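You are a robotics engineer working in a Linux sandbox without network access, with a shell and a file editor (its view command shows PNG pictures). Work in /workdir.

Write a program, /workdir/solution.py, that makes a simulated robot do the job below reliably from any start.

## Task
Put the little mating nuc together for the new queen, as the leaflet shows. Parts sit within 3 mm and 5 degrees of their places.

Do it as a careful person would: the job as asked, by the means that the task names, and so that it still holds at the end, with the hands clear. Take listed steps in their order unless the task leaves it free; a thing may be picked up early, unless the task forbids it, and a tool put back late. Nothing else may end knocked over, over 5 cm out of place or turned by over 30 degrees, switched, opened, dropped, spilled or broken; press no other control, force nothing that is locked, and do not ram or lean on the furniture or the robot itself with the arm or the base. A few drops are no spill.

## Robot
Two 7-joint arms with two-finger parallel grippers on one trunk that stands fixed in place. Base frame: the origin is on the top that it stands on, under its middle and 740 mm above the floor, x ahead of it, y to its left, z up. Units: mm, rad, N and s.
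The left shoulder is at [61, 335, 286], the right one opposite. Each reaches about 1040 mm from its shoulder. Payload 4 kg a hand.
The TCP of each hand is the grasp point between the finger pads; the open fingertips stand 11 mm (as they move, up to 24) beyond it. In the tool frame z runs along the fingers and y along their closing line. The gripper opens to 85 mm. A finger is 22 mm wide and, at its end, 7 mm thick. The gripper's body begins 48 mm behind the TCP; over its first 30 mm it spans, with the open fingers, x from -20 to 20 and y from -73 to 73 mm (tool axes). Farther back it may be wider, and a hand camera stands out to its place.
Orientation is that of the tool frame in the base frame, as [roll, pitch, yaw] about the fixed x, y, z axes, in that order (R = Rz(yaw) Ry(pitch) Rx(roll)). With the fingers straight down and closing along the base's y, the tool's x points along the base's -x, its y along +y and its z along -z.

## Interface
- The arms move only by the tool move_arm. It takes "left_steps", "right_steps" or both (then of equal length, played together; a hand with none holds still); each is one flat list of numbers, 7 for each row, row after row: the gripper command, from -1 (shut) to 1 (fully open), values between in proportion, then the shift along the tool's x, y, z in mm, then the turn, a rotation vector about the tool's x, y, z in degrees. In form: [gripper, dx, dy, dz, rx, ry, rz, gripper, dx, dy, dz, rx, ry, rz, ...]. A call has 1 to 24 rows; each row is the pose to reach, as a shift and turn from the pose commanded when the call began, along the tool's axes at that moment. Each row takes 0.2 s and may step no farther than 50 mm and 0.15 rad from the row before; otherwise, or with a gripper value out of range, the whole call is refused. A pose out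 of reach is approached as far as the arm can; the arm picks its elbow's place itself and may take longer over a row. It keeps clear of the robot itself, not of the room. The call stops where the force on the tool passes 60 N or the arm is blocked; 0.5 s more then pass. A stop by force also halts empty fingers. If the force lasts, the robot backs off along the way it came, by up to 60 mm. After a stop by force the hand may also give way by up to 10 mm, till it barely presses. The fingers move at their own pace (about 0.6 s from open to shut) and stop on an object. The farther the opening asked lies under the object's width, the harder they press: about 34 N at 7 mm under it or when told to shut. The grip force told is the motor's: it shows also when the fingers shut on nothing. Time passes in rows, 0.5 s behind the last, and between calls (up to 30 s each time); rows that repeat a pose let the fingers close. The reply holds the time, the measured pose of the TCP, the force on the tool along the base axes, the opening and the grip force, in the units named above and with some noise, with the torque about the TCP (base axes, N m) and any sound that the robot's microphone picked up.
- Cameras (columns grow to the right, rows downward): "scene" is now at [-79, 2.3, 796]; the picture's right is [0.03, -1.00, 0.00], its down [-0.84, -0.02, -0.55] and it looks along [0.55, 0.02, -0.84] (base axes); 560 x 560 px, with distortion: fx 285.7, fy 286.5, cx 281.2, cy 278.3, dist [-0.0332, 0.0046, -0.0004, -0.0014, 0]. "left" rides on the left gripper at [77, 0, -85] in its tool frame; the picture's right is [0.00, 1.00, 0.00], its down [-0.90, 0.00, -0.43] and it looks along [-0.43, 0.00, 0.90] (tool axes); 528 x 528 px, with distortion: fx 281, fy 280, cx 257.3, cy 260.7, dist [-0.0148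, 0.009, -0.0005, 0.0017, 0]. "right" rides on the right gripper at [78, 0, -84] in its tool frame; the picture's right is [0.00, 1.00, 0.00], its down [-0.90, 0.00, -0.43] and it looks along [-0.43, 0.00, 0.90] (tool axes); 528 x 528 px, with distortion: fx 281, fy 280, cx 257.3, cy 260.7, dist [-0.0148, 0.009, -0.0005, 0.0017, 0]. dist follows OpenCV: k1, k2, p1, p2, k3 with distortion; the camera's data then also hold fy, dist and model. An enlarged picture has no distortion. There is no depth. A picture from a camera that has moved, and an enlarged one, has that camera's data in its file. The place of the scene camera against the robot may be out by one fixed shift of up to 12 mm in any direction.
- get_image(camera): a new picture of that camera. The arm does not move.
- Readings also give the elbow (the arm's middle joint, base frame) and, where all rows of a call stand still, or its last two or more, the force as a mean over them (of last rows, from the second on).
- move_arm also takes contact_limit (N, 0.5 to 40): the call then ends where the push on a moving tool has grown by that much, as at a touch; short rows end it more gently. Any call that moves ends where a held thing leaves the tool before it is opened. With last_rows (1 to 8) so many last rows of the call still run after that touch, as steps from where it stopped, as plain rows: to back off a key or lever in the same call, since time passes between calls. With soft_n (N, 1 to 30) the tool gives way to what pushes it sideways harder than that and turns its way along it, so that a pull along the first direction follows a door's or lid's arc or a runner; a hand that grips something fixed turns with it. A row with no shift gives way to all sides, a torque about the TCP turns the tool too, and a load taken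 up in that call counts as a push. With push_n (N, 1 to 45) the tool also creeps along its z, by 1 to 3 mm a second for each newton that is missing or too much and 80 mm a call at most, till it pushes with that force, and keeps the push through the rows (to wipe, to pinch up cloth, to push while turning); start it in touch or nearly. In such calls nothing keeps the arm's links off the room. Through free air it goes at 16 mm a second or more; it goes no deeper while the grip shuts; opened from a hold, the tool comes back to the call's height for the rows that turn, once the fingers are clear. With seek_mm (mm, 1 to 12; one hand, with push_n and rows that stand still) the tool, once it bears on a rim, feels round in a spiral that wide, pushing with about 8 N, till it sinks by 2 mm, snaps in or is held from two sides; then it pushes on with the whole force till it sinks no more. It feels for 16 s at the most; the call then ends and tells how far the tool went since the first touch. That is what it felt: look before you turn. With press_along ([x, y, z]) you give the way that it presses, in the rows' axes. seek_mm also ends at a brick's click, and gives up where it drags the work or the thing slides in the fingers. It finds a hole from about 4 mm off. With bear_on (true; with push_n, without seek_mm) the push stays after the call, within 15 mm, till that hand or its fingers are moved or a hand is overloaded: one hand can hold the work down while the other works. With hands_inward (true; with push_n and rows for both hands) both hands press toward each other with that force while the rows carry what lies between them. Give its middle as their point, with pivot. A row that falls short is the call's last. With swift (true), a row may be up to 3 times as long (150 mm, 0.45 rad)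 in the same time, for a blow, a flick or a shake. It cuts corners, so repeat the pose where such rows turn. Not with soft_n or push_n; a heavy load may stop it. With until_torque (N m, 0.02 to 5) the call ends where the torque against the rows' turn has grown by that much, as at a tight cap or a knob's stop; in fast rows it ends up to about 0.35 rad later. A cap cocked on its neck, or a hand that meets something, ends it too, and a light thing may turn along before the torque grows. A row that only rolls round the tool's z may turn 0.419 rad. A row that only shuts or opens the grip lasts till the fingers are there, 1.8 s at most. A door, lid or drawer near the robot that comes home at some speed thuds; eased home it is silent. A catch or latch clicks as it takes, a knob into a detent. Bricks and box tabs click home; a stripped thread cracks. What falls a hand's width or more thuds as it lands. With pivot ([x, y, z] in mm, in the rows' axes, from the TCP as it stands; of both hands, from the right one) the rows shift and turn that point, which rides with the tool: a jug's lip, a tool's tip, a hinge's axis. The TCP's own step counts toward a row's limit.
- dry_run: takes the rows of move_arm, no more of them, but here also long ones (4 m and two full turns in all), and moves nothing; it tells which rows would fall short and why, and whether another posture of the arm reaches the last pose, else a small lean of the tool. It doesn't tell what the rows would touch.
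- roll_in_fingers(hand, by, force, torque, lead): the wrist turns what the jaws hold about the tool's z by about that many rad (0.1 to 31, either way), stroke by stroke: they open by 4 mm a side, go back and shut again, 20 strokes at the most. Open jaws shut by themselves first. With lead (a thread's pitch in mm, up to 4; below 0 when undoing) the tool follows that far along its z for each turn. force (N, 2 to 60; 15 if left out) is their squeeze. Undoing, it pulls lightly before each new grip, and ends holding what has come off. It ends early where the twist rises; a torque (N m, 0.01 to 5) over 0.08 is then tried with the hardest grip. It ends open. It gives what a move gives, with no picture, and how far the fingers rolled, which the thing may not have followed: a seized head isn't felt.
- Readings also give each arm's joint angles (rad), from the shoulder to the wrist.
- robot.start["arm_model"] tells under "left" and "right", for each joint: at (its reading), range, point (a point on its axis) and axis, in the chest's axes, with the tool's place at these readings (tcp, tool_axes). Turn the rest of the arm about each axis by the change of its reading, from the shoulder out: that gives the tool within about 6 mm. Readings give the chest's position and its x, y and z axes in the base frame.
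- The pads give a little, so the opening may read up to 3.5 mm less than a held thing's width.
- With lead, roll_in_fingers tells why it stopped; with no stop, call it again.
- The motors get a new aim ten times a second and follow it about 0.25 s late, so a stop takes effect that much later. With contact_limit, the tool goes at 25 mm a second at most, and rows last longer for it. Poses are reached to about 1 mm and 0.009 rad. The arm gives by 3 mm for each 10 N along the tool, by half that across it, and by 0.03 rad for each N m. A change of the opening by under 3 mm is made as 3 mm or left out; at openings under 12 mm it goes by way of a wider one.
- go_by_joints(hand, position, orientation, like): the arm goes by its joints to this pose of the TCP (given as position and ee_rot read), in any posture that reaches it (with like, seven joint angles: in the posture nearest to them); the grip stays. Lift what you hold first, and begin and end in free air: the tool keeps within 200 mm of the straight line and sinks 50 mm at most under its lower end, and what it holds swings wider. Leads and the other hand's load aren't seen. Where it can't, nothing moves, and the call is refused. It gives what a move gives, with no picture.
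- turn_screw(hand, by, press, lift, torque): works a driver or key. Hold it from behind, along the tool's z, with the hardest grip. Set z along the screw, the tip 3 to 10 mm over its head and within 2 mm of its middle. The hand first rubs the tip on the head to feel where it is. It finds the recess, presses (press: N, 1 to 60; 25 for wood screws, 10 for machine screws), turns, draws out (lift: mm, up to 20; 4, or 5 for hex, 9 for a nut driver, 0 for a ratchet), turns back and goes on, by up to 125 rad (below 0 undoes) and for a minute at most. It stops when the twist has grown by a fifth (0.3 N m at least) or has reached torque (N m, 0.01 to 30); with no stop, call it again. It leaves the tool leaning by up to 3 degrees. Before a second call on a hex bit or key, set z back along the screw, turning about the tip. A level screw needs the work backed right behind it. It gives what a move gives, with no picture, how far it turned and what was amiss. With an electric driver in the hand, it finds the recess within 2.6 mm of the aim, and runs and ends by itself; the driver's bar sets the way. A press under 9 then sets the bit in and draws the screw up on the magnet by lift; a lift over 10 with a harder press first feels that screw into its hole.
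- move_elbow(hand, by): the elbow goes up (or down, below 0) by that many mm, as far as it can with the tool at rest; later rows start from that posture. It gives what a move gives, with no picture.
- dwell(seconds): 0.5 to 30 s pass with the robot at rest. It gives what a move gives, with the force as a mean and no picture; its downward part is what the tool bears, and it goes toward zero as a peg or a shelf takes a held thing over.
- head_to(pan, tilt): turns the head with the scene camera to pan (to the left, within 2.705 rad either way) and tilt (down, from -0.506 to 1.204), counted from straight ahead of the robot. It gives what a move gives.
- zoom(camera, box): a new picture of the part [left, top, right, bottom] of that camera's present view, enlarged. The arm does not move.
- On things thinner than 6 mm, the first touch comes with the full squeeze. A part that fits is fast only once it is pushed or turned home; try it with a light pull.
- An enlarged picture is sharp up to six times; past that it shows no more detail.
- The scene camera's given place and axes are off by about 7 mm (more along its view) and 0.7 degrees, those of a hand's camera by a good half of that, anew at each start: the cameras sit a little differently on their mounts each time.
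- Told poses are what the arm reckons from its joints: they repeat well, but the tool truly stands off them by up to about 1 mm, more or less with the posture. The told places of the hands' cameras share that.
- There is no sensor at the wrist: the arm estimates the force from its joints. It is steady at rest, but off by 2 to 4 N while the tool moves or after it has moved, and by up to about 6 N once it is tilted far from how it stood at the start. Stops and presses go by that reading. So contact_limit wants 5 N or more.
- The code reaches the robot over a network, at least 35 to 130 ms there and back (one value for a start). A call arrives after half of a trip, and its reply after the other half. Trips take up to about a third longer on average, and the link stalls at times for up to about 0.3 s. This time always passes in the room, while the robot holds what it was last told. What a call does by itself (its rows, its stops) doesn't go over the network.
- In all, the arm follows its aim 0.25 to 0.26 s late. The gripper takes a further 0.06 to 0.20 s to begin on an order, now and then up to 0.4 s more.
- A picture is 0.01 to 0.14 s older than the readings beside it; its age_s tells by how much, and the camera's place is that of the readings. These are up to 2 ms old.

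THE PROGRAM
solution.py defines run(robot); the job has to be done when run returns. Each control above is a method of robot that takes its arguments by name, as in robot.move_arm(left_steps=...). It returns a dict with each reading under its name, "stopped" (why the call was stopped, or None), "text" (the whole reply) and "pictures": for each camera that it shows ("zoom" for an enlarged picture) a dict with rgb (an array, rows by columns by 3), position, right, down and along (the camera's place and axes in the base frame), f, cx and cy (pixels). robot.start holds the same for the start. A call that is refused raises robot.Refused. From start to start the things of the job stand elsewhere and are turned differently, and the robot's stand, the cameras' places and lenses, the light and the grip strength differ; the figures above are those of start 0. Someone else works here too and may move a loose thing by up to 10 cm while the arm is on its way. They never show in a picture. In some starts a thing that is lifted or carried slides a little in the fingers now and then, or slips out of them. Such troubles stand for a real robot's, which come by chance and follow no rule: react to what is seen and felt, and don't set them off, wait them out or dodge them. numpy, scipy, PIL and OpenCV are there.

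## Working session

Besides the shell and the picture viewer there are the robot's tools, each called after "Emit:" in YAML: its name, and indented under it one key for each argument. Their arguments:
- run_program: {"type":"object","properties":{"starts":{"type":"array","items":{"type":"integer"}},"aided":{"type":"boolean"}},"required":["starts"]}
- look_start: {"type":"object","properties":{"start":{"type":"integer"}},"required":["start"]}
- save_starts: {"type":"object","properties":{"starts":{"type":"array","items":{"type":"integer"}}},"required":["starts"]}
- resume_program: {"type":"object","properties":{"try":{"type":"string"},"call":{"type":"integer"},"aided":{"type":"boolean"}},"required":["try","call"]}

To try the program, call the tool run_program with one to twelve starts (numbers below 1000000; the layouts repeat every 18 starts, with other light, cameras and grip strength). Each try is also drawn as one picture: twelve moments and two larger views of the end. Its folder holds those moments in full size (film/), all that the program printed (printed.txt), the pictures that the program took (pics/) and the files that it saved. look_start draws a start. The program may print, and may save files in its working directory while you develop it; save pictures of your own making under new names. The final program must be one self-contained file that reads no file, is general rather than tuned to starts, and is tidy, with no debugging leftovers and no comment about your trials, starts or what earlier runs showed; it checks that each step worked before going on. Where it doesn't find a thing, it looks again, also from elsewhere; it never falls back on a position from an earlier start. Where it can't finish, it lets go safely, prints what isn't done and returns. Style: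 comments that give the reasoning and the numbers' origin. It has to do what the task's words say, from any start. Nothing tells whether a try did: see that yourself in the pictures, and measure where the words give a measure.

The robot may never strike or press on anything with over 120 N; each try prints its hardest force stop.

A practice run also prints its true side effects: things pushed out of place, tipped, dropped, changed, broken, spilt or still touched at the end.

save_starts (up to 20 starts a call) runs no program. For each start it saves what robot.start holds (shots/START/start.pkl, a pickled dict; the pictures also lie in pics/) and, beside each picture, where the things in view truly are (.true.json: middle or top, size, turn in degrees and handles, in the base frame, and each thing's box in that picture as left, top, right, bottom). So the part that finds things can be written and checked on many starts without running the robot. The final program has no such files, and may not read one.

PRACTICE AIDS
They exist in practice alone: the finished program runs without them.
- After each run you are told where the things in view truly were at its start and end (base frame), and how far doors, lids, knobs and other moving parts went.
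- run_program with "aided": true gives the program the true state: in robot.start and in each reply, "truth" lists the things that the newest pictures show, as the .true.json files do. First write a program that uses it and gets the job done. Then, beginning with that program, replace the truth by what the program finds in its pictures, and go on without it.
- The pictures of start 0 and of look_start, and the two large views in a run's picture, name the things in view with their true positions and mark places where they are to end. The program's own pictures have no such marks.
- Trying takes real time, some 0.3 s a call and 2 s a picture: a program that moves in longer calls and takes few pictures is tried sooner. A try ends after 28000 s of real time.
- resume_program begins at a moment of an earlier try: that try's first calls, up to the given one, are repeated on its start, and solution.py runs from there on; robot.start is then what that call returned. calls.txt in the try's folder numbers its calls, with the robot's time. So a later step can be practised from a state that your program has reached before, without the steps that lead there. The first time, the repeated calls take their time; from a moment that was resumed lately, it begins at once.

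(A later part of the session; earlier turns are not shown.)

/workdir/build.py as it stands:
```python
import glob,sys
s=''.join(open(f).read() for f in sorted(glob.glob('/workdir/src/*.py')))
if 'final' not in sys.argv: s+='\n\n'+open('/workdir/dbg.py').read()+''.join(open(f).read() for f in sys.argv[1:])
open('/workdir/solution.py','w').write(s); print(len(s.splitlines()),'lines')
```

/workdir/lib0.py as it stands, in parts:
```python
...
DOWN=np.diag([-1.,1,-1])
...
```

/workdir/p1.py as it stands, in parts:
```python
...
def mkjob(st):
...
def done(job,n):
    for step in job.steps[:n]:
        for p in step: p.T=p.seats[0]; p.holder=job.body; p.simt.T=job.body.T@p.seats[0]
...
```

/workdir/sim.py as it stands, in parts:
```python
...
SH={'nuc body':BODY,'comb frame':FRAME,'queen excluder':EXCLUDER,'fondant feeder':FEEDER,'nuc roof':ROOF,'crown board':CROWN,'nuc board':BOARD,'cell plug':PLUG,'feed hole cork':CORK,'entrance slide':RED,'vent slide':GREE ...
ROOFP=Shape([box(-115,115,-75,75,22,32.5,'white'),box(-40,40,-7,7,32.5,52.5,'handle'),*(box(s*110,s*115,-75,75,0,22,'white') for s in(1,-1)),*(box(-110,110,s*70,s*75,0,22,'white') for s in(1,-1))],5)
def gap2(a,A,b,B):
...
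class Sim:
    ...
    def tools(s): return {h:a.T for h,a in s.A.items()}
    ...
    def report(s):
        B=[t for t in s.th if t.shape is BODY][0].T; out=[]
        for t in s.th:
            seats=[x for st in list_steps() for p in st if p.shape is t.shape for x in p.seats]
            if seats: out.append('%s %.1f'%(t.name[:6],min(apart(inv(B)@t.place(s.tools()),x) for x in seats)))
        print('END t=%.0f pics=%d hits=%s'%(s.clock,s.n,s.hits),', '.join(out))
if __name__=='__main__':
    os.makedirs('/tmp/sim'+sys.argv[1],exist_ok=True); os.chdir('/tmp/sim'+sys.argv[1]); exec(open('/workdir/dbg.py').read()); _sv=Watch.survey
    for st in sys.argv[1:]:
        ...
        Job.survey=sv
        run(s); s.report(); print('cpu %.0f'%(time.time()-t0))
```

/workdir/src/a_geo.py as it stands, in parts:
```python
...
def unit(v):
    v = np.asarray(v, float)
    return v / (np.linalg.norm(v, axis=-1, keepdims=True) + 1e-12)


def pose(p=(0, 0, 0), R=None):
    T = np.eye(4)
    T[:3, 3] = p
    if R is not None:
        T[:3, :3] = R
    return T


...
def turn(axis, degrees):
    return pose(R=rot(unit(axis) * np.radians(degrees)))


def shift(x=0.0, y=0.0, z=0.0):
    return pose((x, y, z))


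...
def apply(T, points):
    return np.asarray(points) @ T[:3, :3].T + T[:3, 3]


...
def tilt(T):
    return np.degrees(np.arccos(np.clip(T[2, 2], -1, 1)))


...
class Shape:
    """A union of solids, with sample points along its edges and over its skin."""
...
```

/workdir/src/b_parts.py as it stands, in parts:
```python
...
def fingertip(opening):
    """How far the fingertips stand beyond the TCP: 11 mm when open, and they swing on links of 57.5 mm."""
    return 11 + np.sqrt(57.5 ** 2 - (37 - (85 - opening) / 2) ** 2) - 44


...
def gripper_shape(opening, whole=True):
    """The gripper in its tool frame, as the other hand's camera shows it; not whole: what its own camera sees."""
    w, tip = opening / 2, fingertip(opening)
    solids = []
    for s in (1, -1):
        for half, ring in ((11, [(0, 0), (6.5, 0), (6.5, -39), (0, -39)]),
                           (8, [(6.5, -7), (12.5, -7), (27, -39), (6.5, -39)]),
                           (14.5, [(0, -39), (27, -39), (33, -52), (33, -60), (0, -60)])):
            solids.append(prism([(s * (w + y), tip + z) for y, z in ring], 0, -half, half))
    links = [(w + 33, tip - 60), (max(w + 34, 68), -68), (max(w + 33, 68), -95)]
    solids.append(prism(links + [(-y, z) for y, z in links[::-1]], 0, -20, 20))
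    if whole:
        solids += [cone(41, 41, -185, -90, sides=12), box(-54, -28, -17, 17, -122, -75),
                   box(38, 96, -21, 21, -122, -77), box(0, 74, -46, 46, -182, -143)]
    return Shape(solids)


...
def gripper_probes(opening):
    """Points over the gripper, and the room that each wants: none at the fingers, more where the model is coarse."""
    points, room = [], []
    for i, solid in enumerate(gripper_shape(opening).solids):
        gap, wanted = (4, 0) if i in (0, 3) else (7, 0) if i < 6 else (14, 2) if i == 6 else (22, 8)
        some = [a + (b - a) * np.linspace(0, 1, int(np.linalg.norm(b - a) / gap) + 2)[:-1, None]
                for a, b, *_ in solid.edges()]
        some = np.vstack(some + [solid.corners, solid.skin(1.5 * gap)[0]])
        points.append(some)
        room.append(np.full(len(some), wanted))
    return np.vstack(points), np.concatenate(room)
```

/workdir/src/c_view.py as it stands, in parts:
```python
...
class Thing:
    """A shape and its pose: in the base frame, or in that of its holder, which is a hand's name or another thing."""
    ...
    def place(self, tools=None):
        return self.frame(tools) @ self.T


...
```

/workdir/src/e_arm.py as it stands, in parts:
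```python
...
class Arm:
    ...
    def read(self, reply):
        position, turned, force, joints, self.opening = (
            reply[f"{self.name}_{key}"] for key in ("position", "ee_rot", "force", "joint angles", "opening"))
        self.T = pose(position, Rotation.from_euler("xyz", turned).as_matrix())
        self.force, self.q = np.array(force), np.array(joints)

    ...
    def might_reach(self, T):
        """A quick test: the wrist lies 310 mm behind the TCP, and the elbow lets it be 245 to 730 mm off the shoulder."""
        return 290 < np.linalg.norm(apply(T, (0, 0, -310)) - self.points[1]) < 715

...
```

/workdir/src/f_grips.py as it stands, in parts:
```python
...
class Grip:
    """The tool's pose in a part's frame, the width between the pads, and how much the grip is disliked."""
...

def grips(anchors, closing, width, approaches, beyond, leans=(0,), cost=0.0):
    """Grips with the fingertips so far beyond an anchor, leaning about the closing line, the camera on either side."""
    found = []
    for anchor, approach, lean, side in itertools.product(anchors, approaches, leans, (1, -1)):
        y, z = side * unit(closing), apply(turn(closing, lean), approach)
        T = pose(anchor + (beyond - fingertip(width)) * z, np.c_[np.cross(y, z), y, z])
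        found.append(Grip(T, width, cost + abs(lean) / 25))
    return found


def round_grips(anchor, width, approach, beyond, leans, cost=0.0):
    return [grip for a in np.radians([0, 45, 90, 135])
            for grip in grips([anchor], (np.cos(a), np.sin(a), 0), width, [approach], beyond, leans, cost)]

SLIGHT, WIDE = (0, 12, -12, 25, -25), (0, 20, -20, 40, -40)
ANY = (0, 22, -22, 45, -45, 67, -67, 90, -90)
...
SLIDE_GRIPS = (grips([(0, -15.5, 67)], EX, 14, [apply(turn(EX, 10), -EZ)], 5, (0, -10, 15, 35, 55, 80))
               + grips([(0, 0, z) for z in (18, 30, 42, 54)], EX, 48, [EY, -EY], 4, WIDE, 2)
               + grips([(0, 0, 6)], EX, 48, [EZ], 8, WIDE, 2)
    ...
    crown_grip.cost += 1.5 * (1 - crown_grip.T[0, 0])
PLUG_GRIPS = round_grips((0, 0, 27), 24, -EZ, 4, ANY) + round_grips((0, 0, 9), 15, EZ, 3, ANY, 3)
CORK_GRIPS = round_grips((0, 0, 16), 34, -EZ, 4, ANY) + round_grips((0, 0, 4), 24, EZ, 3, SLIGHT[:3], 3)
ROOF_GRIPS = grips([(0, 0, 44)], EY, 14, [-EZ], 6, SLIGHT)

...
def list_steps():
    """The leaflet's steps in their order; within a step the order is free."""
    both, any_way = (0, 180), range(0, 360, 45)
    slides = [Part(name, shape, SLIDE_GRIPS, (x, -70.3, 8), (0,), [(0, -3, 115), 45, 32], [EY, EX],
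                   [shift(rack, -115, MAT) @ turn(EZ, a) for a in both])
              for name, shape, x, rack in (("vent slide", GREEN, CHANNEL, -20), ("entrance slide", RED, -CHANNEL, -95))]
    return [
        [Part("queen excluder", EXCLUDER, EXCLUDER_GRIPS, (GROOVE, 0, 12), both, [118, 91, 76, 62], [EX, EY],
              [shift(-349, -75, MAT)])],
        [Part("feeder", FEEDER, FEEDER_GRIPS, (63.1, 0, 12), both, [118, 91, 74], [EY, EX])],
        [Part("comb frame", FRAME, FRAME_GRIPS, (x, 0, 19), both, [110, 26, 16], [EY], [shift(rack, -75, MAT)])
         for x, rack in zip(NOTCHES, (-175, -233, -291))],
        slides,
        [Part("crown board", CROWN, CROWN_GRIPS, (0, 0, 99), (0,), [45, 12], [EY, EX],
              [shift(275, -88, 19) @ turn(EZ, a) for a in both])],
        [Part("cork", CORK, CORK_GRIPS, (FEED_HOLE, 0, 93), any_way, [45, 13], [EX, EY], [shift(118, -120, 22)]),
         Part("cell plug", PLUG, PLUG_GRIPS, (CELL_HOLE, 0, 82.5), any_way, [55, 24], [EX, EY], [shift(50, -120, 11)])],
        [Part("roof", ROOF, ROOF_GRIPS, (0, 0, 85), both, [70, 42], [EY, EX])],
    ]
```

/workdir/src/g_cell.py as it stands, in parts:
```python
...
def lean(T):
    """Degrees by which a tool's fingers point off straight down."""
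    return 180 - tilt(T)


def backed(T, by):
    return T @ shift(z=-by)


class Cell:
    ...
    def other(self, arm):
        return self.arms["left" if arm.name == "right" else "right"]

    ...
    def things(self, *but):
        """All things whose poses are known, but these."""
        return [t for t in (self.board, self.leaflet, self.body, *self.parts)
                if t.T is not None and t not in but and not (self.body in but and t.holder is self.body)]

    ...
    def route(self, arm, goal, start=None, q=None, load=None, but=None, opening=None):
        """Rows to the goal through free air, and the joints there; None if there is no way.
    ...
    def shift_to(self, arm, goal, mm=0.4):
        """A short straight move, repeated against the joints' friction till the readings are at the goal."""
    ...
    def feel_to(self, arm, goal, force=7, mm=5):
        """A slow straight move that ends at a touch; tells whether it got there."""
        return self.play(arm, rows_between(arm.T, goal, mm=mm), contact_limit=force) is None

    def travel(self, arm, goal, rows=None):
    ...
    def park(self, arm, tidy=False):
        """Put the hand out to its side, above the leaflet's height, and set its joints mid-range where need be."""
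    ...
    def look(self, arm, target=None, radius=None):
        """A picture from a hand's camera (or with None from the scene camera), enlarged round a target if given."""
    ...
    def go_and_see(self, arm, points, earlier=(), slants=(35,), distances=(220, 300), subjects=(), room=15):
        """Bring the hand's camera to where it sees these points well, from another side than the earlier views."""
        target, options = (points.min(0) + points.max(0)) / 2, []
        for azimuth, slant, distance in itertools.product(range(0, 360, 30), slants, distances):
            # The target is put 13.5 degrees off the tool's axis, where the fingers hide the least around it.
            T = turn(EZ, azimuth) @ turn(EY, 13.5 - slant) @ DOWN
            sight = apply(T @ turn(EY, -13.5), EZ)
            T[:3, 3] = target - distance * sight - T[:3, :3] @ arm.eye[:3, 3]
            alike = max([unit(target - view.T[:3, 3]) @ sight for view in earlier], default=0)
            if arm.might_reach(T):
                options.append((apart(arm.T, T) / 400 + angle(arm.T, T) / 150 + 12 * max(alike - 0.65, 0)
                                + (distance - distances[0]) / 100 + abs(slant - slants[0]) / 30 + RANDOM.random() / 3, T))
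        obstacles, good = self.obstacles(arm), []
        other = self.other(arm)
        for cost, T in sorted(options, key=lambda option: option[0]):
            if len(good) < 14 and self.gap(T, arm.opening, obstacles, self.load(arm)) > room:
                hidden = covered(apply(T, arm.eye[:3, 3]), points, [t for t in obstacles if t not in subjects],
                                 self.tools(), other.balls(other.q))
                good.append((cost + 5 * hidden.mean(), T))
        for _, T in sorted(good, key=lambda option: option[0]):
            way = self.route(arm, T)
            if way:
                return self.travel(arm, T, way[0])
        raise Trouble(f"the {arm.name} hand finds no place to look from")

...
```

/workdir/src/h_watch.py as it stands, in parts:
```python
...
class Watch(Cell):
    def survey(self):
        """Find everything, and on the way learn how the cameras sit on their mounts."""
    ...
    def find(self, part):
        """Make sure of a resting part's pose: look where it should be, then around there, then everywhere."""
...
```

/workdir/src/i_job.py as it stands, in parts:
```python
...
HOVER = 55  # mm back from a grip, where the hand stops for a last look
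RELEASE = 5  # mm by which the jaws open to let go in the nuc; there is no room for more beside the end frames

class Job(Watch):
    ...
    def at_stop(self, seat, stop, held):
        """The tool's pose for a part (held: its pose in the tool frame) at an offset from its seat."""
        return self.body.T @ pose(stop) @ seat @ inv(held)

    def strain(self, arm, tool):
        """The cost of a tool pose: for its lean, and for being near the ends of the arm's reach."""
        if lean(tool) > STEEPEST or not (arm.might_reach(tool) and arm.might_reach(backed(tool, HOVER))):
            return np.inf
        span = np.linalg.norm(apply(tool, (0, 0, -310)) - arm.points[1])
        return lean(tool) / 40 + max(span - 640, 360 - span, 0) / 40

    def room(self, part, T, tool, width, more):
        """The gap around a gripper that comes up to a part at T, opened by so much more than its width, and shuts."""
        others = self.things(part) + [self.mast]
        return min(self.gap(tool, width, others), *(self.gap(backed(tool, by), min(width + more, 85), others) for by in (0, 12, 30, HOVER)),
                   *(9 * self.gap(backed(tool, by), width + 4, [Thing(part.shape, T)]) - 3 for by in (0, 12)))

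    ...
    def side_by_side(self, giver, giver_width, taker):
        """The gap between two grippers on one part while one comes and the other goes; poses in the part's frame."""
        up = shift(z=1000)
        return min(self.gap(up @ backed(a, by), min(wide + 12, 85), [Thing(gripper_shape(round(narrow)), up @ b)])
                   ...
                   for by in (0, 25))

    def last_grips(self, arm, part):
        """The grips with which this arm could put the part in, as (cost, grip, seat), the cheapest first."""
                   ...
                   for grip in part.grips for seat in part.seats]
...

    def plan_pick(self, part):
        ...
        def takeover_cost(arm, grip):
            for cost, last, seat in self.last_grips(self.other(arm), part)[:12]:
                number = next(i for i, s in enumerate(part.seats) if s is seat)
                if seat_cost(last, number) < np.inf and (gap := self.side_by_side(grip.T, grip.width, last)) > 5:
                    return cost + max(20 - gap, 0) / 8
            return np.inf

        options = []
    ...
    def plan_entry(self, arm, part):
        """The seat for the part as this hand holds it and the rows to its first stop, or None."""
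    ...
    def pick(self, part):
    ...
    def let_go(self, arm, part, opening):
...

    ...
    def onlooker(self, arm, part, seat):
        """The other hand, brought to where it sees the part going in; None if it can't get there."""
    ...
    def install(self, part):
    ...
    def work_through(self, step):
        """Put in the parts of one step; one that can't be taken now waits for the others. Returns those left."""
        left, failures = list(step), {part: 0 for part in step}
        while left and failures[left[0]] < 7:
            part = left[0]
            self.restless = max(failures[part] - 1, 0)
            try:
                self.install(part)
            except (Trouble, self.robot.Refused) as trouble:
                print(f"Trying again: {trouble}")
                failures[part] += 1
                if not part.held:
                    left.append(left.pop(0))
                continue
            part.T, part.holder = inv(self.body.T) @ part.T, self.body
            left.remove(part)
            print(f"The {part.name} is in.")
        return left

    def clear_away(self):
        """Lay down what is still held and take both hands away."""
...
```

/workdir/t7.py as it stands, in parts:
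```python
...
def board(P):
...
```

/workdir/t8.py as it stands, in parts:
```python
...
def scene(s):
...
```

```bash
cd /workdir && export OMP_NUM_THREADS=1 OPENBLAS_NUM_THREADS=1 && cat > p2.py <<'E'
from p1 import *
import traceback
st,n=int(sys.argv[1]),int(sys.argv[2])
os.makedirs('/tmp/sim%d'%st,exist_ok=True); os.chdir('/tmp/sim%d'%st); exec(open('/workdir/dbg.py').read())
s,job=mkjob(st); done(job,n)
for a in job.arms.values(): a.camera.mount=s.mount[a.name]
job.scene.mount=s.mount['scene']
for p in job.parts: p.sure=tilt(p.T)<5
t0=time.time()
for step in job.steps[n:]:
    if job.work_through(step): break
job.clear_away(); s.report(); print('cpu %.0f'%(time.time()-t0))
E
(timeout 550 python p2.py 2 3 > /tmp/o2.txt 2>&1 &) ; timeout 550 python p2.py 0 3 > /tmp/o0.txt 2>&1; sleep 20; cat /tmp/o2.txt /tmp/o0.txt
```

```text
   sim: go_by_joints right [-0.03  0.19  0.26  1.52 -0.05  1.44 -0.41]
   sim: contact nuc body
The vent slide is in.
   sim: contact nuc body
The entrance slide is in.
   sim: contact nuc body
   sim: contact nuc body
   sim: contact nuc body
The crown board is in.
   sim: contact crown board
The cork is in.
Trying again: there is no way to take the cell plug and put it in
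Trying again: there is no way to take the cell plug and put it in
Trying again: there is no way to take the cell plug and put it in
Trying again: there is no way to take the cell plug and put it in
Trying again: there is no way to take the cell plug and put it in
Trying again: there is no way to take the cell plug and put it in
Trying again: there is no way to take the cell plug and put it in
END t=246 pics=62 hits=[] queen  0.0, fondan 0.0, comb f 0.0, comb f 0.0, comb f 0.0, crown  0.7, feed h 0.4, nuc ro 274.6, entran 0.1, vent s 0.2, cell p 192.5
cpu 62
   sim: go_by_joints right [-0.03  0.19  0.26  1.52 -0.05  1.45 -0.41]
Trying again: there is no way to take the vent slide and put it in
   sim: contact nuc body
The entrance slide is in.
Trying again: there is no way to take the vent slide and put it in
Trying again: there is no way to take the vent slide and put it in
Trying again: there is no way to take the vent slide and put it in
Trying again: there is no way to take the vent slide and put it in
Trying again: there is no way to take the vent slide and put it in
Trying again: there is no way to take the vent slide and put it in
END t=180 pics=34 hits=[] queen  0.0, fondan 0.0, comb f 0.0, comb f 0.0, comb f 0.0, crown  320.1, cell p 199.2, feed h 195.8, nuc ro 322.1, entran 0.1, vent s 56.5
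cpu 45
```

```bash
cd /workdir && export OMP_NUM_THREADS=1 OPENBLAS_NUM_THREADS=1 && cat > p3.py <<'E'
from p1 import *
st,n,name=int(sys.argv[1]),int(sys.argv[2]),sys.argv[3]
s,job=mkjob(st); done(job,n)
part=[p for p in job.parts if name in p.name][0]
print(part.name,fmt(part.T),'in board',fmt(inv(job.board.T)@part.T),'body',fmt(inv(job.board.T)@job.body.T))
for i,g in enumerate(part.grips):
    tool=part.T@g.T
    st=[job.strain(a,tool) for a in job.arms.values()]
    if min(st)<99:
        gaps={getattr(t,'name','B'):min(job.gap(backed(tool,b),g.width+8,[t]) for b in(0,12,30)) for t in job.things(part)}
        k=min(gaps,key=gaps.get)
        r=job.room(part,part.T,tool,g.width,8)
        if r>-3: print(i,g.width,'lean %.0f'%lean(tool),np.round(st,1),'room %.1f'%r,k,'%.1f'%gaps[k],'own %.1f'%job.gap(tool,g.width+4,[Thing(part.shape,part.T)]),'side',max(round(job.side_by_side(g.T,g.width,l)) for a in job.arms.values() for c,l,seat in job.last_grips(a,part)[:12]))
E
python p3.py 2 5 plug; python p3.py 0 3 vent; ls runs/*/ | head -60
```

```text
cell plug (576.6 22.3 20.9 | 90.00 -82.50 -36.50) in board (73.5 -77.3 20.9 | 90.00 -82.50 -81.50) body (14.1 87.9 9.0 | 0.00 0.00 11.00)
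   sim: go_by_joints right [-0.03  0.19  0.26  1.52 -0.05  1.45 -0.41]
vent slide (559.5 5.0 11.9 | 70.88 0.00 -34.00) in board (49.2 -77.5 11.9 | 70.88 -0.00 -79.00) body (-0.0 49.1 9.0 | 0.00 0.00 0.00)
68 48 lean 21 [0.5 0.5] room -0.4 nuc body -0.4 own 2.0 side 13
69 48 lean 21 [0.5 0.5] room -0.4 nuc body -0.4 own 2.0 side 13
84 48 lean 1 [0. 0.] room -2.7 nuc body -2.7 own 2.0 side 4
85 48 lean 1 [0. 0.] room -2.7 nuc body -2.7 own 2.0 side 4
88 48 lean 21 [0.5 0.5] room -2.8 nuc body 1.8 own 2.0 side 4
89 48 lean 21 [0.5 0.5] room -2.8 nuc body 1.8 own 2.0 side 4
132 74 lean 19 [0.5 1.3] room -1.5 nuc body 5.6 own 2.0 side 17
runs/002_start1/:
pics

runs/003_start0/:
a.pkl
a.png
calls.txt
film
film.png
pics
printed.txt
solution.py
z00.pkl
z00.png
z01.pkl
z01.png
z02.pkl
z02.png
z10.pkl
z10.png
z11.pkl
z11.png
z12.pkl
z12.png
z20.pkl
z20.png
z21.pkl
z21.png
z22.pkl
z22.png

runs/004_start0/:
a.pkl
a.png
calls.txt
film
film.png
pics
printed.txt
solution.py
z00.pkl
z00.png
z01.pkl
z01.png
z02.pkl
z02.png
z03.pkl
z03.png
z04.pkl
z04.png
z10.pkl
z10.png
z11.pkl
z11.png
z12.pkl
z12.png
z13.pkl
z13.png
z14.pkl
z14.png
```

```bash
cd /workdir && export OMP_NUM_THREADS=1 OPENBLAS_NUM_THREADS=1 && python - <<'E'
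import re
def sub(f,a,b):
    s=open(f).read(); assert s.count(a)==1,(f,a,s.count(a)); open(f,'w').write(s.replace(a,b))
sub('src/b_parts.py',"""    links = [(w + 33, tip - 60), (max(w + 34, 68), -68), (max(w + 33, 68), -95)]
""","""    swing = 0.68 - 0.8 * opening / 85  # of the 32 mm cranks that drive the fingers
    links = [(w + 33, tip - 60), (38 + 32 * np.cos(swing), -85 + 32 * np.sin(swing)), (45, -103)]
""")
sub('src/b_parts.py',"(14, 2) if i == 6","(10, 1) if i == 6")
sub('src/f_grips.py','''def grips(anchors, closing, width, approaches, beyond, leans=(0,), cost=0.0):
    """Grips with the fingertips so far beyond an anchor, leaning about the closing line, the camera on either side."""
    found = []
    for anchor, approach, lean, side in itertools.product(anchors, approaches, leans, (1, -1)):
        y, z = side * unit(closing), apply(turn(closing, lean), approach)
        T = pose(anchor + (beyond - fingertip(width)) * z, np.c_[np.cross(y, z), y, z])
        found.append(Grip(T, width, cost + abs(lean) / 25))
    return found


def round_grips(anchor, width, approach, beyond, leans, cost=0.0):
    return [grip for a in np.radians([0, 45, 90, 135])
''','''def grips(anchors, closing, width, approaches, beyond, leans=(0,), cost=0.0, skews=(0,)):
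    """Grips with the fingertips so far beyond an anchor, leaning about the closing line, the camera on either side.
    A skew leans the hand toward one finger, to keep it off a wall; friction holds the part askew between the pads."""
    found = []
    for anchor, approach, lean, skew, side in itertools.product(anchors, approaches, leans, skews, (1, -1)):
        y, z = side * unit(closing), apply(turn(closing, lean), approach)
        depth = beyond + width / 2 * abs(np.sin(np.radians(skew))) - fingertip(width)
        T = pose(anchor, np.c_[np.cross(y, z), y, z]) @ turn(EX, skew) @ shift(z=depth)
        found.append(Grip(T, width, cost + abs(lean) / 25 + abs(skew) / 5))
    return found


def round_grips(anchor, width, approach, beyond, leans, cost=0.0):
    return [grip for a in np.radians(range(0, 180, 30))
''')
sub('src/f_grips.py',"""for z in (18, 30, 42, 54)], EX, 48, [EY, -EY], 4, WIDE, 2)""","""for z in (18, 30, 36, 42, 54)], EX, 48, [EY, -EY], 4, WIDE, 2, (0, 8, -8))""")
sub('src/f_grips.py',"""PLUG_GRIPS = round_grips((0, 0, 27), 24, -EZ, 4, ANY) + round_grips((0, 0, 9), 15, EZ, 3, ANY, 3)
CORK_GRIPS = round_grips((0, 0, 16), 34, -EZ, 4, ANY) + round_grips((0, 0, 4), 24, EZ, 3, SLIGHT[:3], 3)
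""","""PLUG_GRIPS = (round_grips((0, 0, 27), 24, -EZ, 4, ANY) + round_grips((0, 0, 9), 15, EZ, 3, ANY, 3)
              + grips([(0, 0, 16.5)], EZ, 33, [EY, -EY], 4, WIDE, 4))
CORK_GRIPS = (round_grips((0, 0, 16), 34, -EZ, 4, ANY) + round_grips((0, 0, 4), 24, EZ, 3, SLIGHT[:3], 3)
              + grips([(0, 0, 11)], EZ, 22, [EY, -EY], 4, WIDE, 4))
""")
sub('src/f_grips.py',"range(0, 360, 45)","range(0, 360, 30)")
sub('src/i_job.py',"""                    return cost + max(20 - gap, 0) / 8
            return np.inf
""","""                    return cost + max(20 - gap, 0) / 8
            return 15  # it would have to be laid down in the open and taken up anew
""")
E
(timeout 550 python p2.py 2 5 > /tmp/o2.txt 2>&1 &) ; timeout 550 python p2.py 0 3 > /tmp/o0.txt 2>&1; sleep 10; cat /tmp/o2.txt /tmp/o0.txt; grep "== plan" /tmp/sim[02]/log.txt
```

```text
   sim: contact crown board
The cork is in.
Trying again: the cell plug can't be put in as it was held
   sim: contact nuc board
Trying again: the cell plug can't be put in as it was held
   sim: contact nuc board
Trying again: the cell plug can't be put in as it was held
   sim: contact nuc board
Trying again: the cell plug can't be put in as it was held
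   sim: contact nuc board
Trying again: the cell plug can't be put in as it was held
   sim: contact nuc board
Trying again: the cell plug can't be put in as it was held
   sim: contact nuc board
Trying again: the cell plug can't be put in as it was held
END t=208 pics=35 hits=[] queen  0.0, fondan 0.0, comb f 0.0, comb f 0.0, comb f 0.0, crown  0.0, feed h 0.1, nuc ro 274.6, entran 0.0, vent s 0.0, cell p 178.1
cpu 79
   sim: go_by_joints right [-0.03  0.19  0.26  1.52 -0.05  1.45 -0.41]
Trying again: there is no way to take the vent slide and put it in
   sim: contact nuc body
The entrance slide is in.
Trying again: there is no way to take the vent slide and put it in
   sim: contact nuc body
   sim: contact nuc body
   sim: contact nuc body
   sim: contact nuc body
   sim: contact nuc body
   sim: contact nuc body
   sim: contact nuc body
   sim: contact nuc body
   sim: contact nuc body
Trying again: the vent slide does not go in
   sim: contact nuc body
The vent slide is in.
   sim: contact nuc body
The crown board is in.
   sim: contact crown board
The cork is in.
   sim: contact crown board
The cell plug is in.
   sim: contact crown board
   sim: contact crown board
   sim: contact crown board
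   sim: contact crown board
   sim: contact crown board
   sim: contact crown board
   sim: contact crown board
   sim: contact crown board
   sim: contact crown board
   sim: contact crown board
Trying again: the roof does not go in
   sim: contact crown board
   sim: contact crown board
   sim: contact crown board
   sim: contact crown board
   sim: contact crown board
   sim: contact crown board
   sim: contact crown board
   sim: contact crown board
   sim: contact crown board
   sim: contact crown board
Trying again: the roof does not go in
   sim: contact crown board
   sim: contact crown board
   sim: contact crown board
   sim: contact crown board
   sim: contact crown board
   sim: contact crown board
   sim: contact crown board
   sim: contact crown board
   sim: contact crown board
   sim: contact crown board
Trying again: the roof does not go in
   sim: contact crown board
   sim: contact crown board
   sim: contact crown board
   sim: contact crown board
   sim: contact crown board
   sim: contact crown board
   sim: contact crown board
   sim: contact crown board
   sim: contact crown board
   sim: contact crown board
Trying again: the roof does not go in
   sim: contact crown board
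   sim: contact crown board
   sim: contact crown board
   sim: contact crown board
   sim: contact crown board
   sim: contact crown board
   sim: contact crown board
   sim: contact crown board
   sim: contact crown board
   sim: contact crown board
Trying again: the roof does not go in
   sim: contact crown board
   sim: contact crown board
   sim: contact crown board
   sim: contact crown board
   sim: contact crown board
   sim: contact crown board
   sim: contact crown board
   sim: contact crown board
   sim: contact crown board
   sim: contact crown board
Trying again: the roof does not go in
   sim: contact crown board
   sim: contact crown board
   sim: contact crown board
   sim: contact crown board
   sim: contact crown board
   sim: contact crown board
   sim: contact crown board
   sim: contact crown board
   sim: contact crown board
   sim: contact crown board
Trying again: the roof does not go in
   sim: contact nuc board
END t=760 pics=373 hits=[] queen  0.0, fondan 0.0, comb f 0.0, comb f 0.0, comb f 0.0, crown  0.7, cell p 0.5, feed h 0.4, nuc ro 279.4, entran 0.1, vent s 0.1
cpu 327
/tmp/sim0/log.txt:== plan entrance slide right w 48 64 cost 2.8 (0.0 16.4 36.0|180.0 70.0 90.0) lean 1 1.4s
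/tmp/sim0/log.txt:== plan vent slide left w 48 64 cost 4.4 (2.0 13.1 46.8|-172.0 70.0 90.0) lean 8 4.5s
/tmp/sim0/log.txt:== plan crown board left w 15 31 cost 0.0 (20.0 0.0 30.5|180.0 0.0 0.0) lean 0 0.1s
/tmp/sim0/log.txt:== plan cork left w 34 50 cost 0.0 (0.0 0.0 35.3|180.0 0.0 0.0) lean 0 1.2s
/tmp/sim0/log.txt:== plan cell plug left w 24 40 cost 0.0 (0.0 0.0 47.1|180.0 0.0 0.0) lean 0 1.3s
/tmp/sim0/log.txt:== plan roof left w 14 30 cost 0.0 (0.0 0.0 62.5|180.0 0.0 0.0) lean 0 0.1s
/tmp/sim2/log.txt:== plan cork left w 34 50 cost 0.0 (0.0 0.0 35.3|180.0 0.0 180.0) lean 0 1.2s
/tmp/sim2/log.txt:== plan cell plug left w 33 49 cost 4.0 (0.0 19.4 16.5|90.0 0.0 0.0) lean 0 1.6s
/tmp/sim2/log.txt:== plan cell plug left w 33 49 cost 4.0 (0.0 19.4 16.5|-90.0 0.0 -180.0) lean 0 1.3s
/tmp/sim2/log.txt:== plan cell plug left w 33 49 cost 4.0 (0.0 19.4 16.5|-90.0 0.0 -180.0) lean 0 1.4s
/tmp/sim2/log.txt:== plan cell plug left w 33 49 cost 4.0 (0.0 19.4 16.5|-90.0 0.0 -180.0) lean 0 1.4s
/tmp/sim2/log.txt:== plan cell plug right w 33 49 cost 4.0 (0.0 19.4 16.5|-90.0 0.0 -180.0) lean 0 1.4s
/tmp/sim2/log.txt:== plan cell plug right w 33 49 cost 4.0 (0.0 19.4 16.5|-90.0 0.0 -180.0) lean 0 1.3s
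/tmp/sim2/log.txt:== plan cell plug left w 33 49 cost 4.0 (0.0 19.4 16.5|-90.0 0.0 -180.0) lean 0 1.5s
```

```bash
cd /workdir && export OMP_NUM_THREADS=1 OPENBLAS_NUM_THREADS=1 && python - <<'E'
def sub(f,a,b):
    s=open(f).read(); assert s.count(a)==1,(f,a,s.count(a)); open(f,'w').write(s.replace(a,b))
sub('src/f_grips.py',"""PLUG_GRIPS = (round_grips((0, 0, 27), 24, -EZ, 4, ANY) + round_grips((0, 0, 9), 15, EZ, 3, ANY, 3)
""","""PLUG_GRIPS = (round_grips((0, 0, 27), 24, -EZ, 5, (0,)) + round_grips((0, 0, 28.5), 24, -EZ, 4, (22, -22))
              + round_grips((0, 0, 31), 24, -EZ, 3.5, (42, -42), 6) + round_grips((0, 0, 6), 15, EZ, 3, ANY, 3)
""")
sub('src/i_job.py',"failures[left[0]] < 7","failures[left[0]] < TRIES")
sub('src/i_job.py',"RELEASE = 5 ","TRIES = 7  # at one part\nRELEASE = 5 ")
sub('sim.py',"ROOFP=Shape([box(-115,115,-75,75,22,32.5,'white')","ROOFP=Shape([box(-115,115,-75,75,31.5,32.5,'white')")
E
cat > x1.py <<'E'

TRIES = 3
_run = run
def _show(job, part, dists=(260,)):
    job.find(part); job.pick(part)
    arm = job.arms[part.holder]; other = job.other(arm); job.park(other)
    def tool(side, y, roll, down):
        return shift(470, y * side, 330) @ turn(EX, -side * (90 - down)) @ turn(EZ, roll) @ DOWN
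    for roll in (0, 180, 90, -90):
        T = tool(arm.side, 90, roll, 10); way = job.route(arm, T)
        if way:
            job.travel(arm, T, way[0]); break
    mid = apply(part.place(job.tools()), part.shape.middle)
    job.look(None, mid, part.shape.radius + 40)
    n = 0
    for down, yaw in ((10, 0), (50, 0), (10, 35), (10, -35)):
        for roll in (0, 180, 90, -90):
            T = turn(EZ, yaw) @ tool(other.side, 0, roll, down)
            sight = apply(T @ turn(EY, -13.5), EZ) - T[:3, 3]
            T[:3, 3] = mid - 270 * sight - T[:3, :3] @ other.eye[:3, 3]
            way = other.might_reach(T) and job.route(other, T)
            if way:
                job.travel(other, T, way[0]); job.look(other, mid, part.shape.radius + 25); break
    job.park(other)
def run(robot):
    st = int(os.getcwd().split("start")[-1])
    if st not in (3, 11):
        return _run(robot)
    job = Job(robot); job.survey()
    if st == 3:
        part = job.steps[6][0]; _show(job, part); arm = job.arms[part.holder]
        seat, rows = job.plan_entry(arm, part)
        job.travel(arm, rows[-1], rows); eye = job.onlooker(arm, part, seat) or arm
        job.sight(eye, part); job.shift_to(arm, job.at_stop(seat, part.stops[1], part.T))
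        job.sight(eye, part); job.shift_to(arm, job.at_stop(seat, part.stops[1], part.T))
        job.feel_to(arm, job.at_stop(seat, (0, 0, -15), part.T), mm=3); job.sight(eye, part)
        job.let_go(arm, part, 22); job.sight(eye, part)
    else:
        for part in [job.steps[4][0]] + job.steps[5]:
            if part.shape is not CROWN:
                _show(job, part)
            try:
                job.install(part)
                part.T, part.holder = inv(job.body.T) @ part.T, job.body
            except Trouble as e:
                print(e); break
E
python build.py x1.py; timeout 550 python p2.py 2 5 2>&1 | tail -20; grep "== plan" /tmp/sim2/log.txt
```

```text
1953 lines
   sim: contact crown board
The cork is in.
   sim: contact crown board
The cell plug is in.
   sim: contact crown board
The roof is in.
END t=119 pics=25 hits=[] queen  0.0, fondan 0.0, comb f 0.0, comb f 0.0, comb f 0.0, crown  0.0, feed h 0.1, nuc ro 0.5, entran 0.0, vent s 0.0, cell p 0.3
cpu 28
== plan cork left w 34 50 cost 0.0 (0.0 0.0 35.3|180.0 0.0 180.0) lean 0 1.2s
== plan cell plug left w 15 31 cost 4.8 (0.0 15.2 -9.2|0.0 -45.0 90.0) lean 45 1.6s
== plan roof left w 14 30 cost 0.0 (0.0 0.0 62.5|180.0 0.0 180.0) lean 0 0.1s
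```

Emit:
run_program:
  starts: [0,1,2,7,13,3,11]

```text
start 0: the program ran to its end; ended at 377 s after 181 calls; force stops 0; side effects: none; picture: runs/008_start0/film.png
truly, at the start (base frame, mm): nuc body middle [438.0, 57.0, 63.0], turned 45.0 degrees; queen excluder middle [277.0, -275.0, 52.0], turned 45.0 degrees; fondant feeder middle [211.0, -114.0, 46.0], turned 69.0 degrees; comb frame middle [400.0, -152.0, 48.0], turned 45.0 degrees; comb frame middle [359.0, -193.0, 48.0], turned 45.0 degrees; comb frame middle [317.0, -234.0, 48.0], turned 45.0 degrees; entrance slide middle [525.0, -157.0, 7.0], turned 33.0 degrees; vent slide middle [540.0, -24.0, 13.0], turned -34.0 degrees; crown board middle [727.0, 157.0, 28.0], turned 45.0 degrees; cell plug middle [590.0, -25.0, 28.0], turned 45.0 degrees; feed hole cork middle [639.0, 23.0, 33.0], turned 45.0 degrees; nuc roof middle [637.0, 296.0, 36.0], turned 41.0 degrees; nuc board middle [470.0, 25.0, 16.0], turned 45.0 degrees; nuc leaflet middle [279.0, 272.0, 133.0], turned 37.0 degrees
truly, at the end (base frame, mm): nuc body middle [438.0, 57.0, 63.0], turned 45.0 degrees; queen excluder middle [454.0, 78.0, 64.0], turned 45.0 degrees; fondant feeder middle [350.0, 5.0, 153.0], turned 57.0 degrees; comb frame middle [400.0, -152.0, 48.0], turned 45.0 degrees; comb frame middle [359.0, -193.0, 48.0], turned 45.0 degrees; comb frame middle [317.0, -234.0, 48.0], turned 45.0 degrees; entrance slide middle [525.0, -157.0, 7.0], turned 33.0 degrees; vent slide middle [540.0, -24.0, 13.0], turned -34.0 degrees; crown board middle [727.0, 157.0, 28.0], turned 45.0 degrees; cell plug middle [590.0, -25.0, 28.0], turned 45.0 degrees; feed hole cork middle [639.0, 23.0, 33.0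], turned 45.0 degrees; nuc roof middle [637.0, 296.0, 36.0], turned 41.0 degrees; nuc leaflet middle [279.0, 272.0, 133.0], turned 37.0 degrees; red t-shirt middle [599.0, 554.0, 32.0], its own corners (two of the hem, then the upper outer ends) [[659.0, 502.0, 1.0], [601.0, 546.0, 1.0], [634.0, 659.0, 1.0], [584.0, 461.0, 1.0]], the middle of its top edge [556.0, 629.0, 5.0], 20% lying open
The queen excluder is in.
Trying again: the feeder has left the fingers
Trying again: there is no way to take the feeder and put it in
Trying again: the feeder is nowhere to be seen
Not done: feeder, comb frame, comb frame, comb frame, vent slide, entrance slide, crown board, cork, cell plug, roof

start 1: the program ran to its end; ended at 871 s after 820 calls; force stops 0; side effects: none; picture: runs/008_start1/film.png
truly, at the start (base frame, mm): nuc body middle [503.0, 34.0, 63.0], turned 45.0 degrees; queen excluder middle [277.0, -275.0, 52.0], turned 45.0 degrees; fondant feeder middle [178.0, -113.0, 46.0], turned -58.0 degrees; comb frame middle [400.0, -152.0, 48.0], turned 45.0 degrees; comb frame middle [359.0, -193.0, 48.0], turned 45.0 degrees; comb frame middle [318.0, -234.0, 48.0], turned 45.0 degrees; entrance slide middle [492.0, -132.0, 46.0], turned 45.0 degrees; vent slide middle [545.0, -79.0, 46.0], turned 45.0 degrees; crown board middle [727.0, 157.0, 28.0], turned 45.0 degrees; cell plug middle [590.0, -25.0, 28.0], turned 45.0 degrees; feed hole cork middle [639.0, 23.0, 33.0], turned 45.0 degrees; nuc roof middle [609.0, 274.0, 36.0], turned 45.0 degrees; nuc leaflet middle [306.0, 272.0, 133.0], turned 46.0 degrees; nuc board middle [470.0, 25.0, 16.0], turned 45.0 degrees
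truly, at the end (base frame, mm): nuc body middle [503.0, 30.0, 63.0], turned 45.0 degrees; queen excluder middle [518.0, 50.0, 64.0], turned 45.0 degrees; fondant feeder middle [544.0, 76.0, 58.0], turned -135.0 degrees; comb frame middle [449.0, -19.0, 67.0], turned 45.0 degrees; comb frame middle [475.0, 6.0, 67.0], turned 45.0 degrees; comb frame middle [499.0, 32.0, 67.0], turned 45.0 degrees; entrance slide middle [524.0, -59.0, 54.0], turned 45.0 degrees; vent slide middle [591.0, 8.0, 53.0], turned 45.0 degrees; crown board middle [727.0, 157.0, 28.0], turned 45.0 degrees; cell plug middle [591.0, -25.0, 28.0], turned 46.0 degrees; feed hole cork middle [639.0, 23.0, 33.0], turned 45.0 degrees; nuc roof middle [609.0, 274.0, 36.0], turned 45.0 degrees; nuc leaflet middle [306.0, 272.0, 133.0], turned 46.0 degrees; red t-shirt middle [599.0, 554.0, 32.0], its own corners (two of the hem, then the upper outer ends) [[658.0, 502.0, 1.0], [601.0, 546.0, 1.0], [634.0, 659.0, 1.0], [584.0, 461.0, 1.0]], the middle of its top edge [556.0, 629.0, 5.0], 20% lying open
The queen excluder is in.
The feeder is in.
The comb frame is in.
The comb frame is in.
The comb frame is in.
Trying again: the vent slide does not go in
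Trying again: the vent slide may not sit right
Trying again: the entrance slide does not go in
Trying again: the entrance slide does not go in
Trying again: the entrance slide may not sit right
The vent slide is in.
Not done: entrance slide, crown board, cork, cell plug, roof

start 2: the program ran to its end; ended at 1106 s after 977 calls; force stops 0; side effects: none; picture: runs/008_start2/film.png
truly, at the start (base frame, mm): nuc body middle [421.0, 95.0, 63.0], turned 56.0 degrees; queen excluder middle [277.0, -275.0, 52.0], turned 45.0 degrees; fondant feeder middle [211.0, -122.0, 46.0], turned -136.0 degrees; comb frame middle [400.0, -152.0, 48.0], turned 45.0 degrees; comb frame middle [359.0, -193.0, 48.0], turned 45.0 degrees; comb frame middle [317.0, -234.0, 48.0], turned 45.0 degrees; entrance slide middle [329.0, -67.0, 12.0], turned 145.0 degrees; vent slide middle [503.0, -47.0, 17.0], turned 159.0 degrees; crown board middle [727.0, 157.0, 28.0], turned 45.0 degrees; cell plug middle [564.0, 7.0, 19.0], turned 46.0 degrees; feed hole cork middle [639.0, 23.0, 33.0], turned 45.0 degrees; nuc roof middle [610.0, 274.0, 36.0], turned 45.0 degrees; nuc leaflet middle [233.0, 257.0, 133.0], turned 43.0 degrees; nuc board middle [470.0, 25.0, 16.0], turned 45.0 degrees
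truly, at the end (base frame, mm): nuc body middle [423.0, 94.0, 63.0], turned 56.0 degrees; queen excluder middle [434.0, 117.0, 64.0], turned 56.0 degrees; fondant feeder middle [456.0, 148.0, 58.0], turned -124.0 degrees; comb frame middle [379.0, 36.0, 67.0], turned 56.0 degrees; comb frame middle [399.0, 66.0, 67.0], turned 56.0 degrees; comb frame middle [420.0, 95.0, 67.0], turned 56.0 degrees; entrance slide middle [460.0, 11.0, 54.0], turned 56.0 degrees; vent slide middle [513.0, 89.0, 54.0], turned 56.0 degrees; crown board middle [421.0, 96.0, 117.0], turned 56.0 degrees; cell plug middle [411.0, 82.0, 109.0], turned 130.0 degrees; feed hole cork middle [456.0, 148.0, 114.0], turned 85.0 degrees; nuc roof middle [234.0, -52.0, 36.0], turned -60.0 degrees; nuc leaflet middle [233.0, 257.0, 133.0], turned 43.0 degrees; red t-shirt middle [599.0, 554.0, 32.0], its own corners (two of the hem, then the upper outer ends) [[659.0, 502.0, 1.0], [601.0, 546.0, 1.0], [634.0, 659.0, 1.0], [584.0, 461.0, 1.0]], the middle of its top edge [556.0, 629.0, 5.0], 20% lying open
The queen excluder is in.
The feeder is in.
The comb frame is in.
The comb frame is in.
The comb frame is in.
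Trying again: the vent slide may not sit right
The entrance slide is in.
The vent slide is in.
The crown board is in.
The cork is in.
solution.py:1843: UserWarning: Gimbal lock detected. Setting third angle to zero since it is not possible to uniquely determine all angles.
  setattr(cls, name, lambda self, *a, **k: fn(old, self, *a, **k))
Trying again: the cell plug may not sit right
The cell plug is in.
Trying again: the roof does not go in
Trying again: the roof does not go in
Trying again: the roof does not go in
Not done: roof

start 7: the program ran to its end; ended at 190 s after 97 calls; force stops 0; side effects: none; picture: runs/008_start7/film.png
truly, at the start (base frame, mm): nuc body middle [419.0, 0.0, 63.0], turned 90.0 degrees; queen excluder middle [540.0, -348.0, 52.0], turned 90.0 degrees; fondant feeder middle [379.0, -372.0, 46.0], turned -117.0 degrees; comb frame middle [540.0, -175.0, 48.0], turned 90.0 degrees; comb frame middle [540.0, -233.0, 48.0], turned 90.0 degrees; comb frame middle [540.0, -291.0, 48.0], turned 90.0 degrees; entrance slide middle [591.0, -95.0, 46.0], turned 90.0 degrees; vent slide middle [546.0, 10.0, 22.0], turned -19.0 degrees; crown board middle [553.0, 275.0, 28.0], turned 90.0 degrees; cell plug middle [530.0, 97.0, 26.0], turned -128.0 degrees; feed hole cork middle [585.0, 118.0, 33.0], turned 90.0 degrees; nuc roof middle [387.0, 275.0, 36.0], turned 90.0 degrees; nuc board middle [465.0, 0.0, 16.0], turned 90.0 degrees; nuc leaflet middle [163.0, -47.0, 133.0], turned 88.0 degrees
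truly, at the end (base frame, mm): nuc body middle [415.0, 0.0, 63.0], turned 91.0 degrees; queen excluder middle [410.0, 26.0, 64.0], turned 90.0 degrees; fondant feeder middle [379.0, -372.0, 46.0], turned -117.0 degrees; comb frame middle [540.0, -175.0, 48.0], turned 90.0 degrees; comb frame middle [540.0, -233.0, 48.0], turned 90.0 degrees; comb frame middle [540.0, -291.0, 48.0], turned 90.0 degrees; entrance slide middle [591.0, -95.0, 46.0], turned 90.0 degrees; vent slide middle [546.0, 10.0, 22.0], turned -19.0 degrees; crown board middle [553.0, 275.0, 28.0], turned 90.0 degrees; cell plug middle [530.0, 97.0, 26.0], turned -128.0 degrees; feed hole cork middle [585.0, 118.0, 33.0], turned 90.0 degrees; nuc roof middle [387.0, 275.0, 36.0], turned 90.0 degrees; red t-shirt middle [182.0, 466.0, 32.0], its own corners (two of the hem, then the upper outer ends) [[261.0, 470.0, 1.0], [189.0, 462.0, 1.0], [133.0, 564.0, 1.0], [237.0, 389.0, 1.0]], the middle of its top edge [98.0, 488.0, 5.0], 20% lying open
The queen excluder is in.
Trying again: there is no way to take the feeder and put it in
Trying again: there is no way to take the feeder and put it in
Trying again: there is no way to take the feeder and put it in
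Not done: feeder, comb frame, comb frame, comb frame, vent slide, entrance slide, crown board, cork, cell plug, roof

start 13: the program ran to its end; ended at 529 s after 431 calls; force stops 0; side effects: none; picture: runs/008_start13/film.png
truly, at the start (base frame, mm): nuc body middle [419.0, 88.0, 63.0], turned 48.0 degrees; queen excluder middle [289.0, -264.0, 52.0], turned 46.0 degrees; fondant feeder middle [146.0, -56.0, 44.0], turned -50.0 degrees; comb frame middle [409.0, -139.0, 48.0], turned 46.0 degrees; comb frame middle [369.0, -181.0, 48.0], turned 46.0 degrees; comb frame middle [329.0, -223.0, 48.0], turned 46.0 degrees; entrance slide middle [594.0, -38.0, 21.0], turned 104.0 degrees; vent slide middle [509.0, -38.0, 21.0], turned -175.0 degrees; crown board middle [731.0, 176.0, 28.0], turned 46.0 degrees; cell plug middle [567.0, 1.0, 26.0], turned -47.0 degrees; feed hole cork middle [645.0, 41.0, 33.0], turned 46.0 degrees; nuc roof middle [612.0, 291.0, 36.0], turned 46.0 degrees; nuc leaflet middle [256.0, 244.0, 133.0], turned 42.0 degrees; nuc board middle [477.0, 39.0, 16.0], turned 46.0 degrees
truly, at the end (base frame, mm): nuc body middle [417.0, 91.0, 63.0], turned 49.0 degrees; queen excluder middle [431.0, 113.0, 64.0], turned 49.0 degrees; fondant feeder middle [455.0, 140.0, 58.0], turned -131.0 degrees; comb frame middle [368.0, 39.0, 67.0], turned 49.0 degrees; comb frame middle [391.0, -115.0, 27.0], turned -44.0 degrees; comb frame middle [415.0, 93.0, 67.0], turned 48.0 degrees; entrance slide middle [594.0, -38.0, 21.0], turned 104.0 degrees; vent slide middle [509.0, -38.0, 21.0], turned -175.0 degrees; crown board middle [731.0, 176.0, 28.0], turned 46.0 degrees; cell plug middle [567.0, 1.0, 26.0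], turned -47.0 degrees; feed hole cork middle [645.0, 41.0, 33.0], turned 46.0 degrees; nuc roof middle [612.0, 291.0, 36.0], turned 46.0 degrees; nuc leaflet middle [256.0, 244.0, 133.0], turned 42.0 degrees; red t-shirt middle [599.0, 554.0, 32.0], its own corners (two of the hem, then the upper outer ends) [[658.0, 502.0, 1.0], [601.0, 546.0, 1.0], [634.0, 659.0, 1.0], [584.0, 461.0, 1.0]], the middle of its top edge [556.0, 629.0, 5.0], 20% lying open
The queen excluder is in.
Trying again: the left hand got no proper grip on the feeder
Trying again: there is no way to take the feeder and put it in
The feeder is in.
Trying again: the comb frame does not go in
Trying again: the comb frame does not go in
Trying again: the comb frame may not sit right
Trying again: the comb frame has left the fingers
The comb frame is in.
Not done: comb frame, comb frame, vent slide, entrance slide, crown board, cork, cell plug, roof

start 3: the program ran to its end; ended at 134 s after 63 calls; force stops 0; side effects: none; picture: runs/008_start3/film.png
truly, at the start (base frame, mm): nuc body middle [386.0, -45.0, 63.0], turned 157.0 degrees; queen excluder middle [699.0, -218.0, 52.0], turned 135.0 degrees; fondant feeder middle [517.0, -254.0, 46.0], turned -25.0 degrees; comb frame middle [576.0, -95.0, 48.0], turned 135.0 degrees; comb frame middle [617.0, -136.0, 48.0], turned 135.0 degrees; comb frame middle [658.0, -177.0, 48.0], turned 135.0 degrees; entrance slide middle [579.0, 22.0, 13.0], turned 84.0 degrees; vent slide middle [503.0, 51.0, 46.0], turned 135.0 degrees; crown board middle [267.0, 232.0, 28.0], turned 135.0 degrees; cell plug middle [449.0, 96.0, 28.0], turned 135.0 degrees; feed hole cork middle [401.0, 144.0, 33.0], turned 135.0 degrees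; nuc roof middle [150.0, 115.0, 36.0], turned 135.0 degrees; nuc leaflet middle [196.0, -228.0, 133.0], turned 136.0 degrees; nuc board middle [400.0, -25.0, 16.0], turned 135.0 degrees
truly, at the end (base frame, mm): nuc body middle [386.0, -45.0, 63.0], turned 157.0 degrees; queen excluder middle [699.0, -218.0, 52.0], turned 135.0 degrees; fondant feeder middle [517.0, -254.0, 46.0], turned -25.0 degrees; comb frame middle [576.0, -95.0, 48.0], turned 135.0 degrees; comb frame middle [617.0, -136.0, 48.0], turned 135.0 degrees; comb frame middle [658.0, -177.0, 48.0], turned 135.0 degrees; entrance slide middle [579.0, 22.0, 13.0], turned 84.0 degrees; vent slide middle [503.0, 51.0, 46.0], turned 135.0 degrees; crown board middle [267.0, 232.0, 28.0], turned 135.0 degrees; cell plug middle [449.0, 96.0, 28.0], turned 135.0 degrees; feed hole cork middle [401.0, 144.0, 33.0], turned 135.0 degrees; nuc roof middle [384.0, -66.0, 142.0], turned 157.0 degrees; nuc board middle [400.0, -25.0, 16.0], turned 135.0 degrees; nuc leaflet middle [196.0, -228.0, 133.0], turned 136.0 degrees

start 11: the program ran to its end; ended at 291 s after 200 calls; force stops 0; side effects: none; picture: runs/008_start11/film.png
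truly, at the start (base frame, mm): nuc body middle [411.0, 34.0, 63.0], turned -54.0 degrees; queen excluder middle [277.0, -275.0, 52.0], turned 45.0 degrees; fondant feeder middle [160.0, -81.0, 46.0], turned 13.0 degrees; comb frame middle [400.0, -152.0, 48.0], turned 45.0 degrees; comb frame middle [359.0, -193.0, 48.0], turned 45.0 degrees; comb frame middle [317.0, -234.0, 48.0], turned 45.0 degrees; entrance slide middle [585.0, -76.0, 16.0], turned 59.0 degrees; vent slide middle [534.0, 97.0, 12.0], turned 89.0 degrees; crown board middle [727.0, 157.0, 28.0], turned 45.0 degrees; cell plug middle [590.0, -25.0, 28.0], turned 45.0 degrees; feed hole cork middle [639.0, 23.0, 33.0], turned 45.0 degrees; nuc roof middle [610.0, 274.0, 36.0], turned 45.0 degrees; nuc leaflet middle [293.0, 302.0, 133.0], turned 52.0 degrees; nuc board middle [470.0, 25.0, 16.0], turned 45.0 degrees
truly, at the end (base frame, mm): nuc body middle [411.0, 35.0, 63.0], turned -54.0 degrees; queen excluder middle [277.0, -275.0, 52.0], turned 45.0 degrees; fondant feeder middle [160.0, -81.0, 46.0], turned 13.0 degrees; comb frame middle [400.0, -152.0, 48.0], turned 45.0 degrees; comb frame middle [358.0, -193.0, 48.0], turned 45.0 degrees; comb frame middle [317.0, -234.0, 48.0], turned 45.0 degrees; entrance slide middle [585.0, -75.0, 17.0], turned 59.0 degrees; vent slide middle [534.0, 97.0, 12.0], turned 89.0 degrees; crown board middle [413.0, 37.0, 117.0], turned -54.0 degrees; cell plug middle [403.0, 52.0, 109.0], turned 9.0 degrees; feed hole cork middle [450.0, -14.0, 114.0], turned -83.0 degrees; nuc roof middle [610.0, 274.0, 36.0], turned 45.0 degrees; nuc board middle [470.0, 25.0, 16.0], turned 45.0 degrees; nuc leaflet middle [293.0, 302.0, 133.0], turned 52.0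 degrees
the cell plug may not sit right
```

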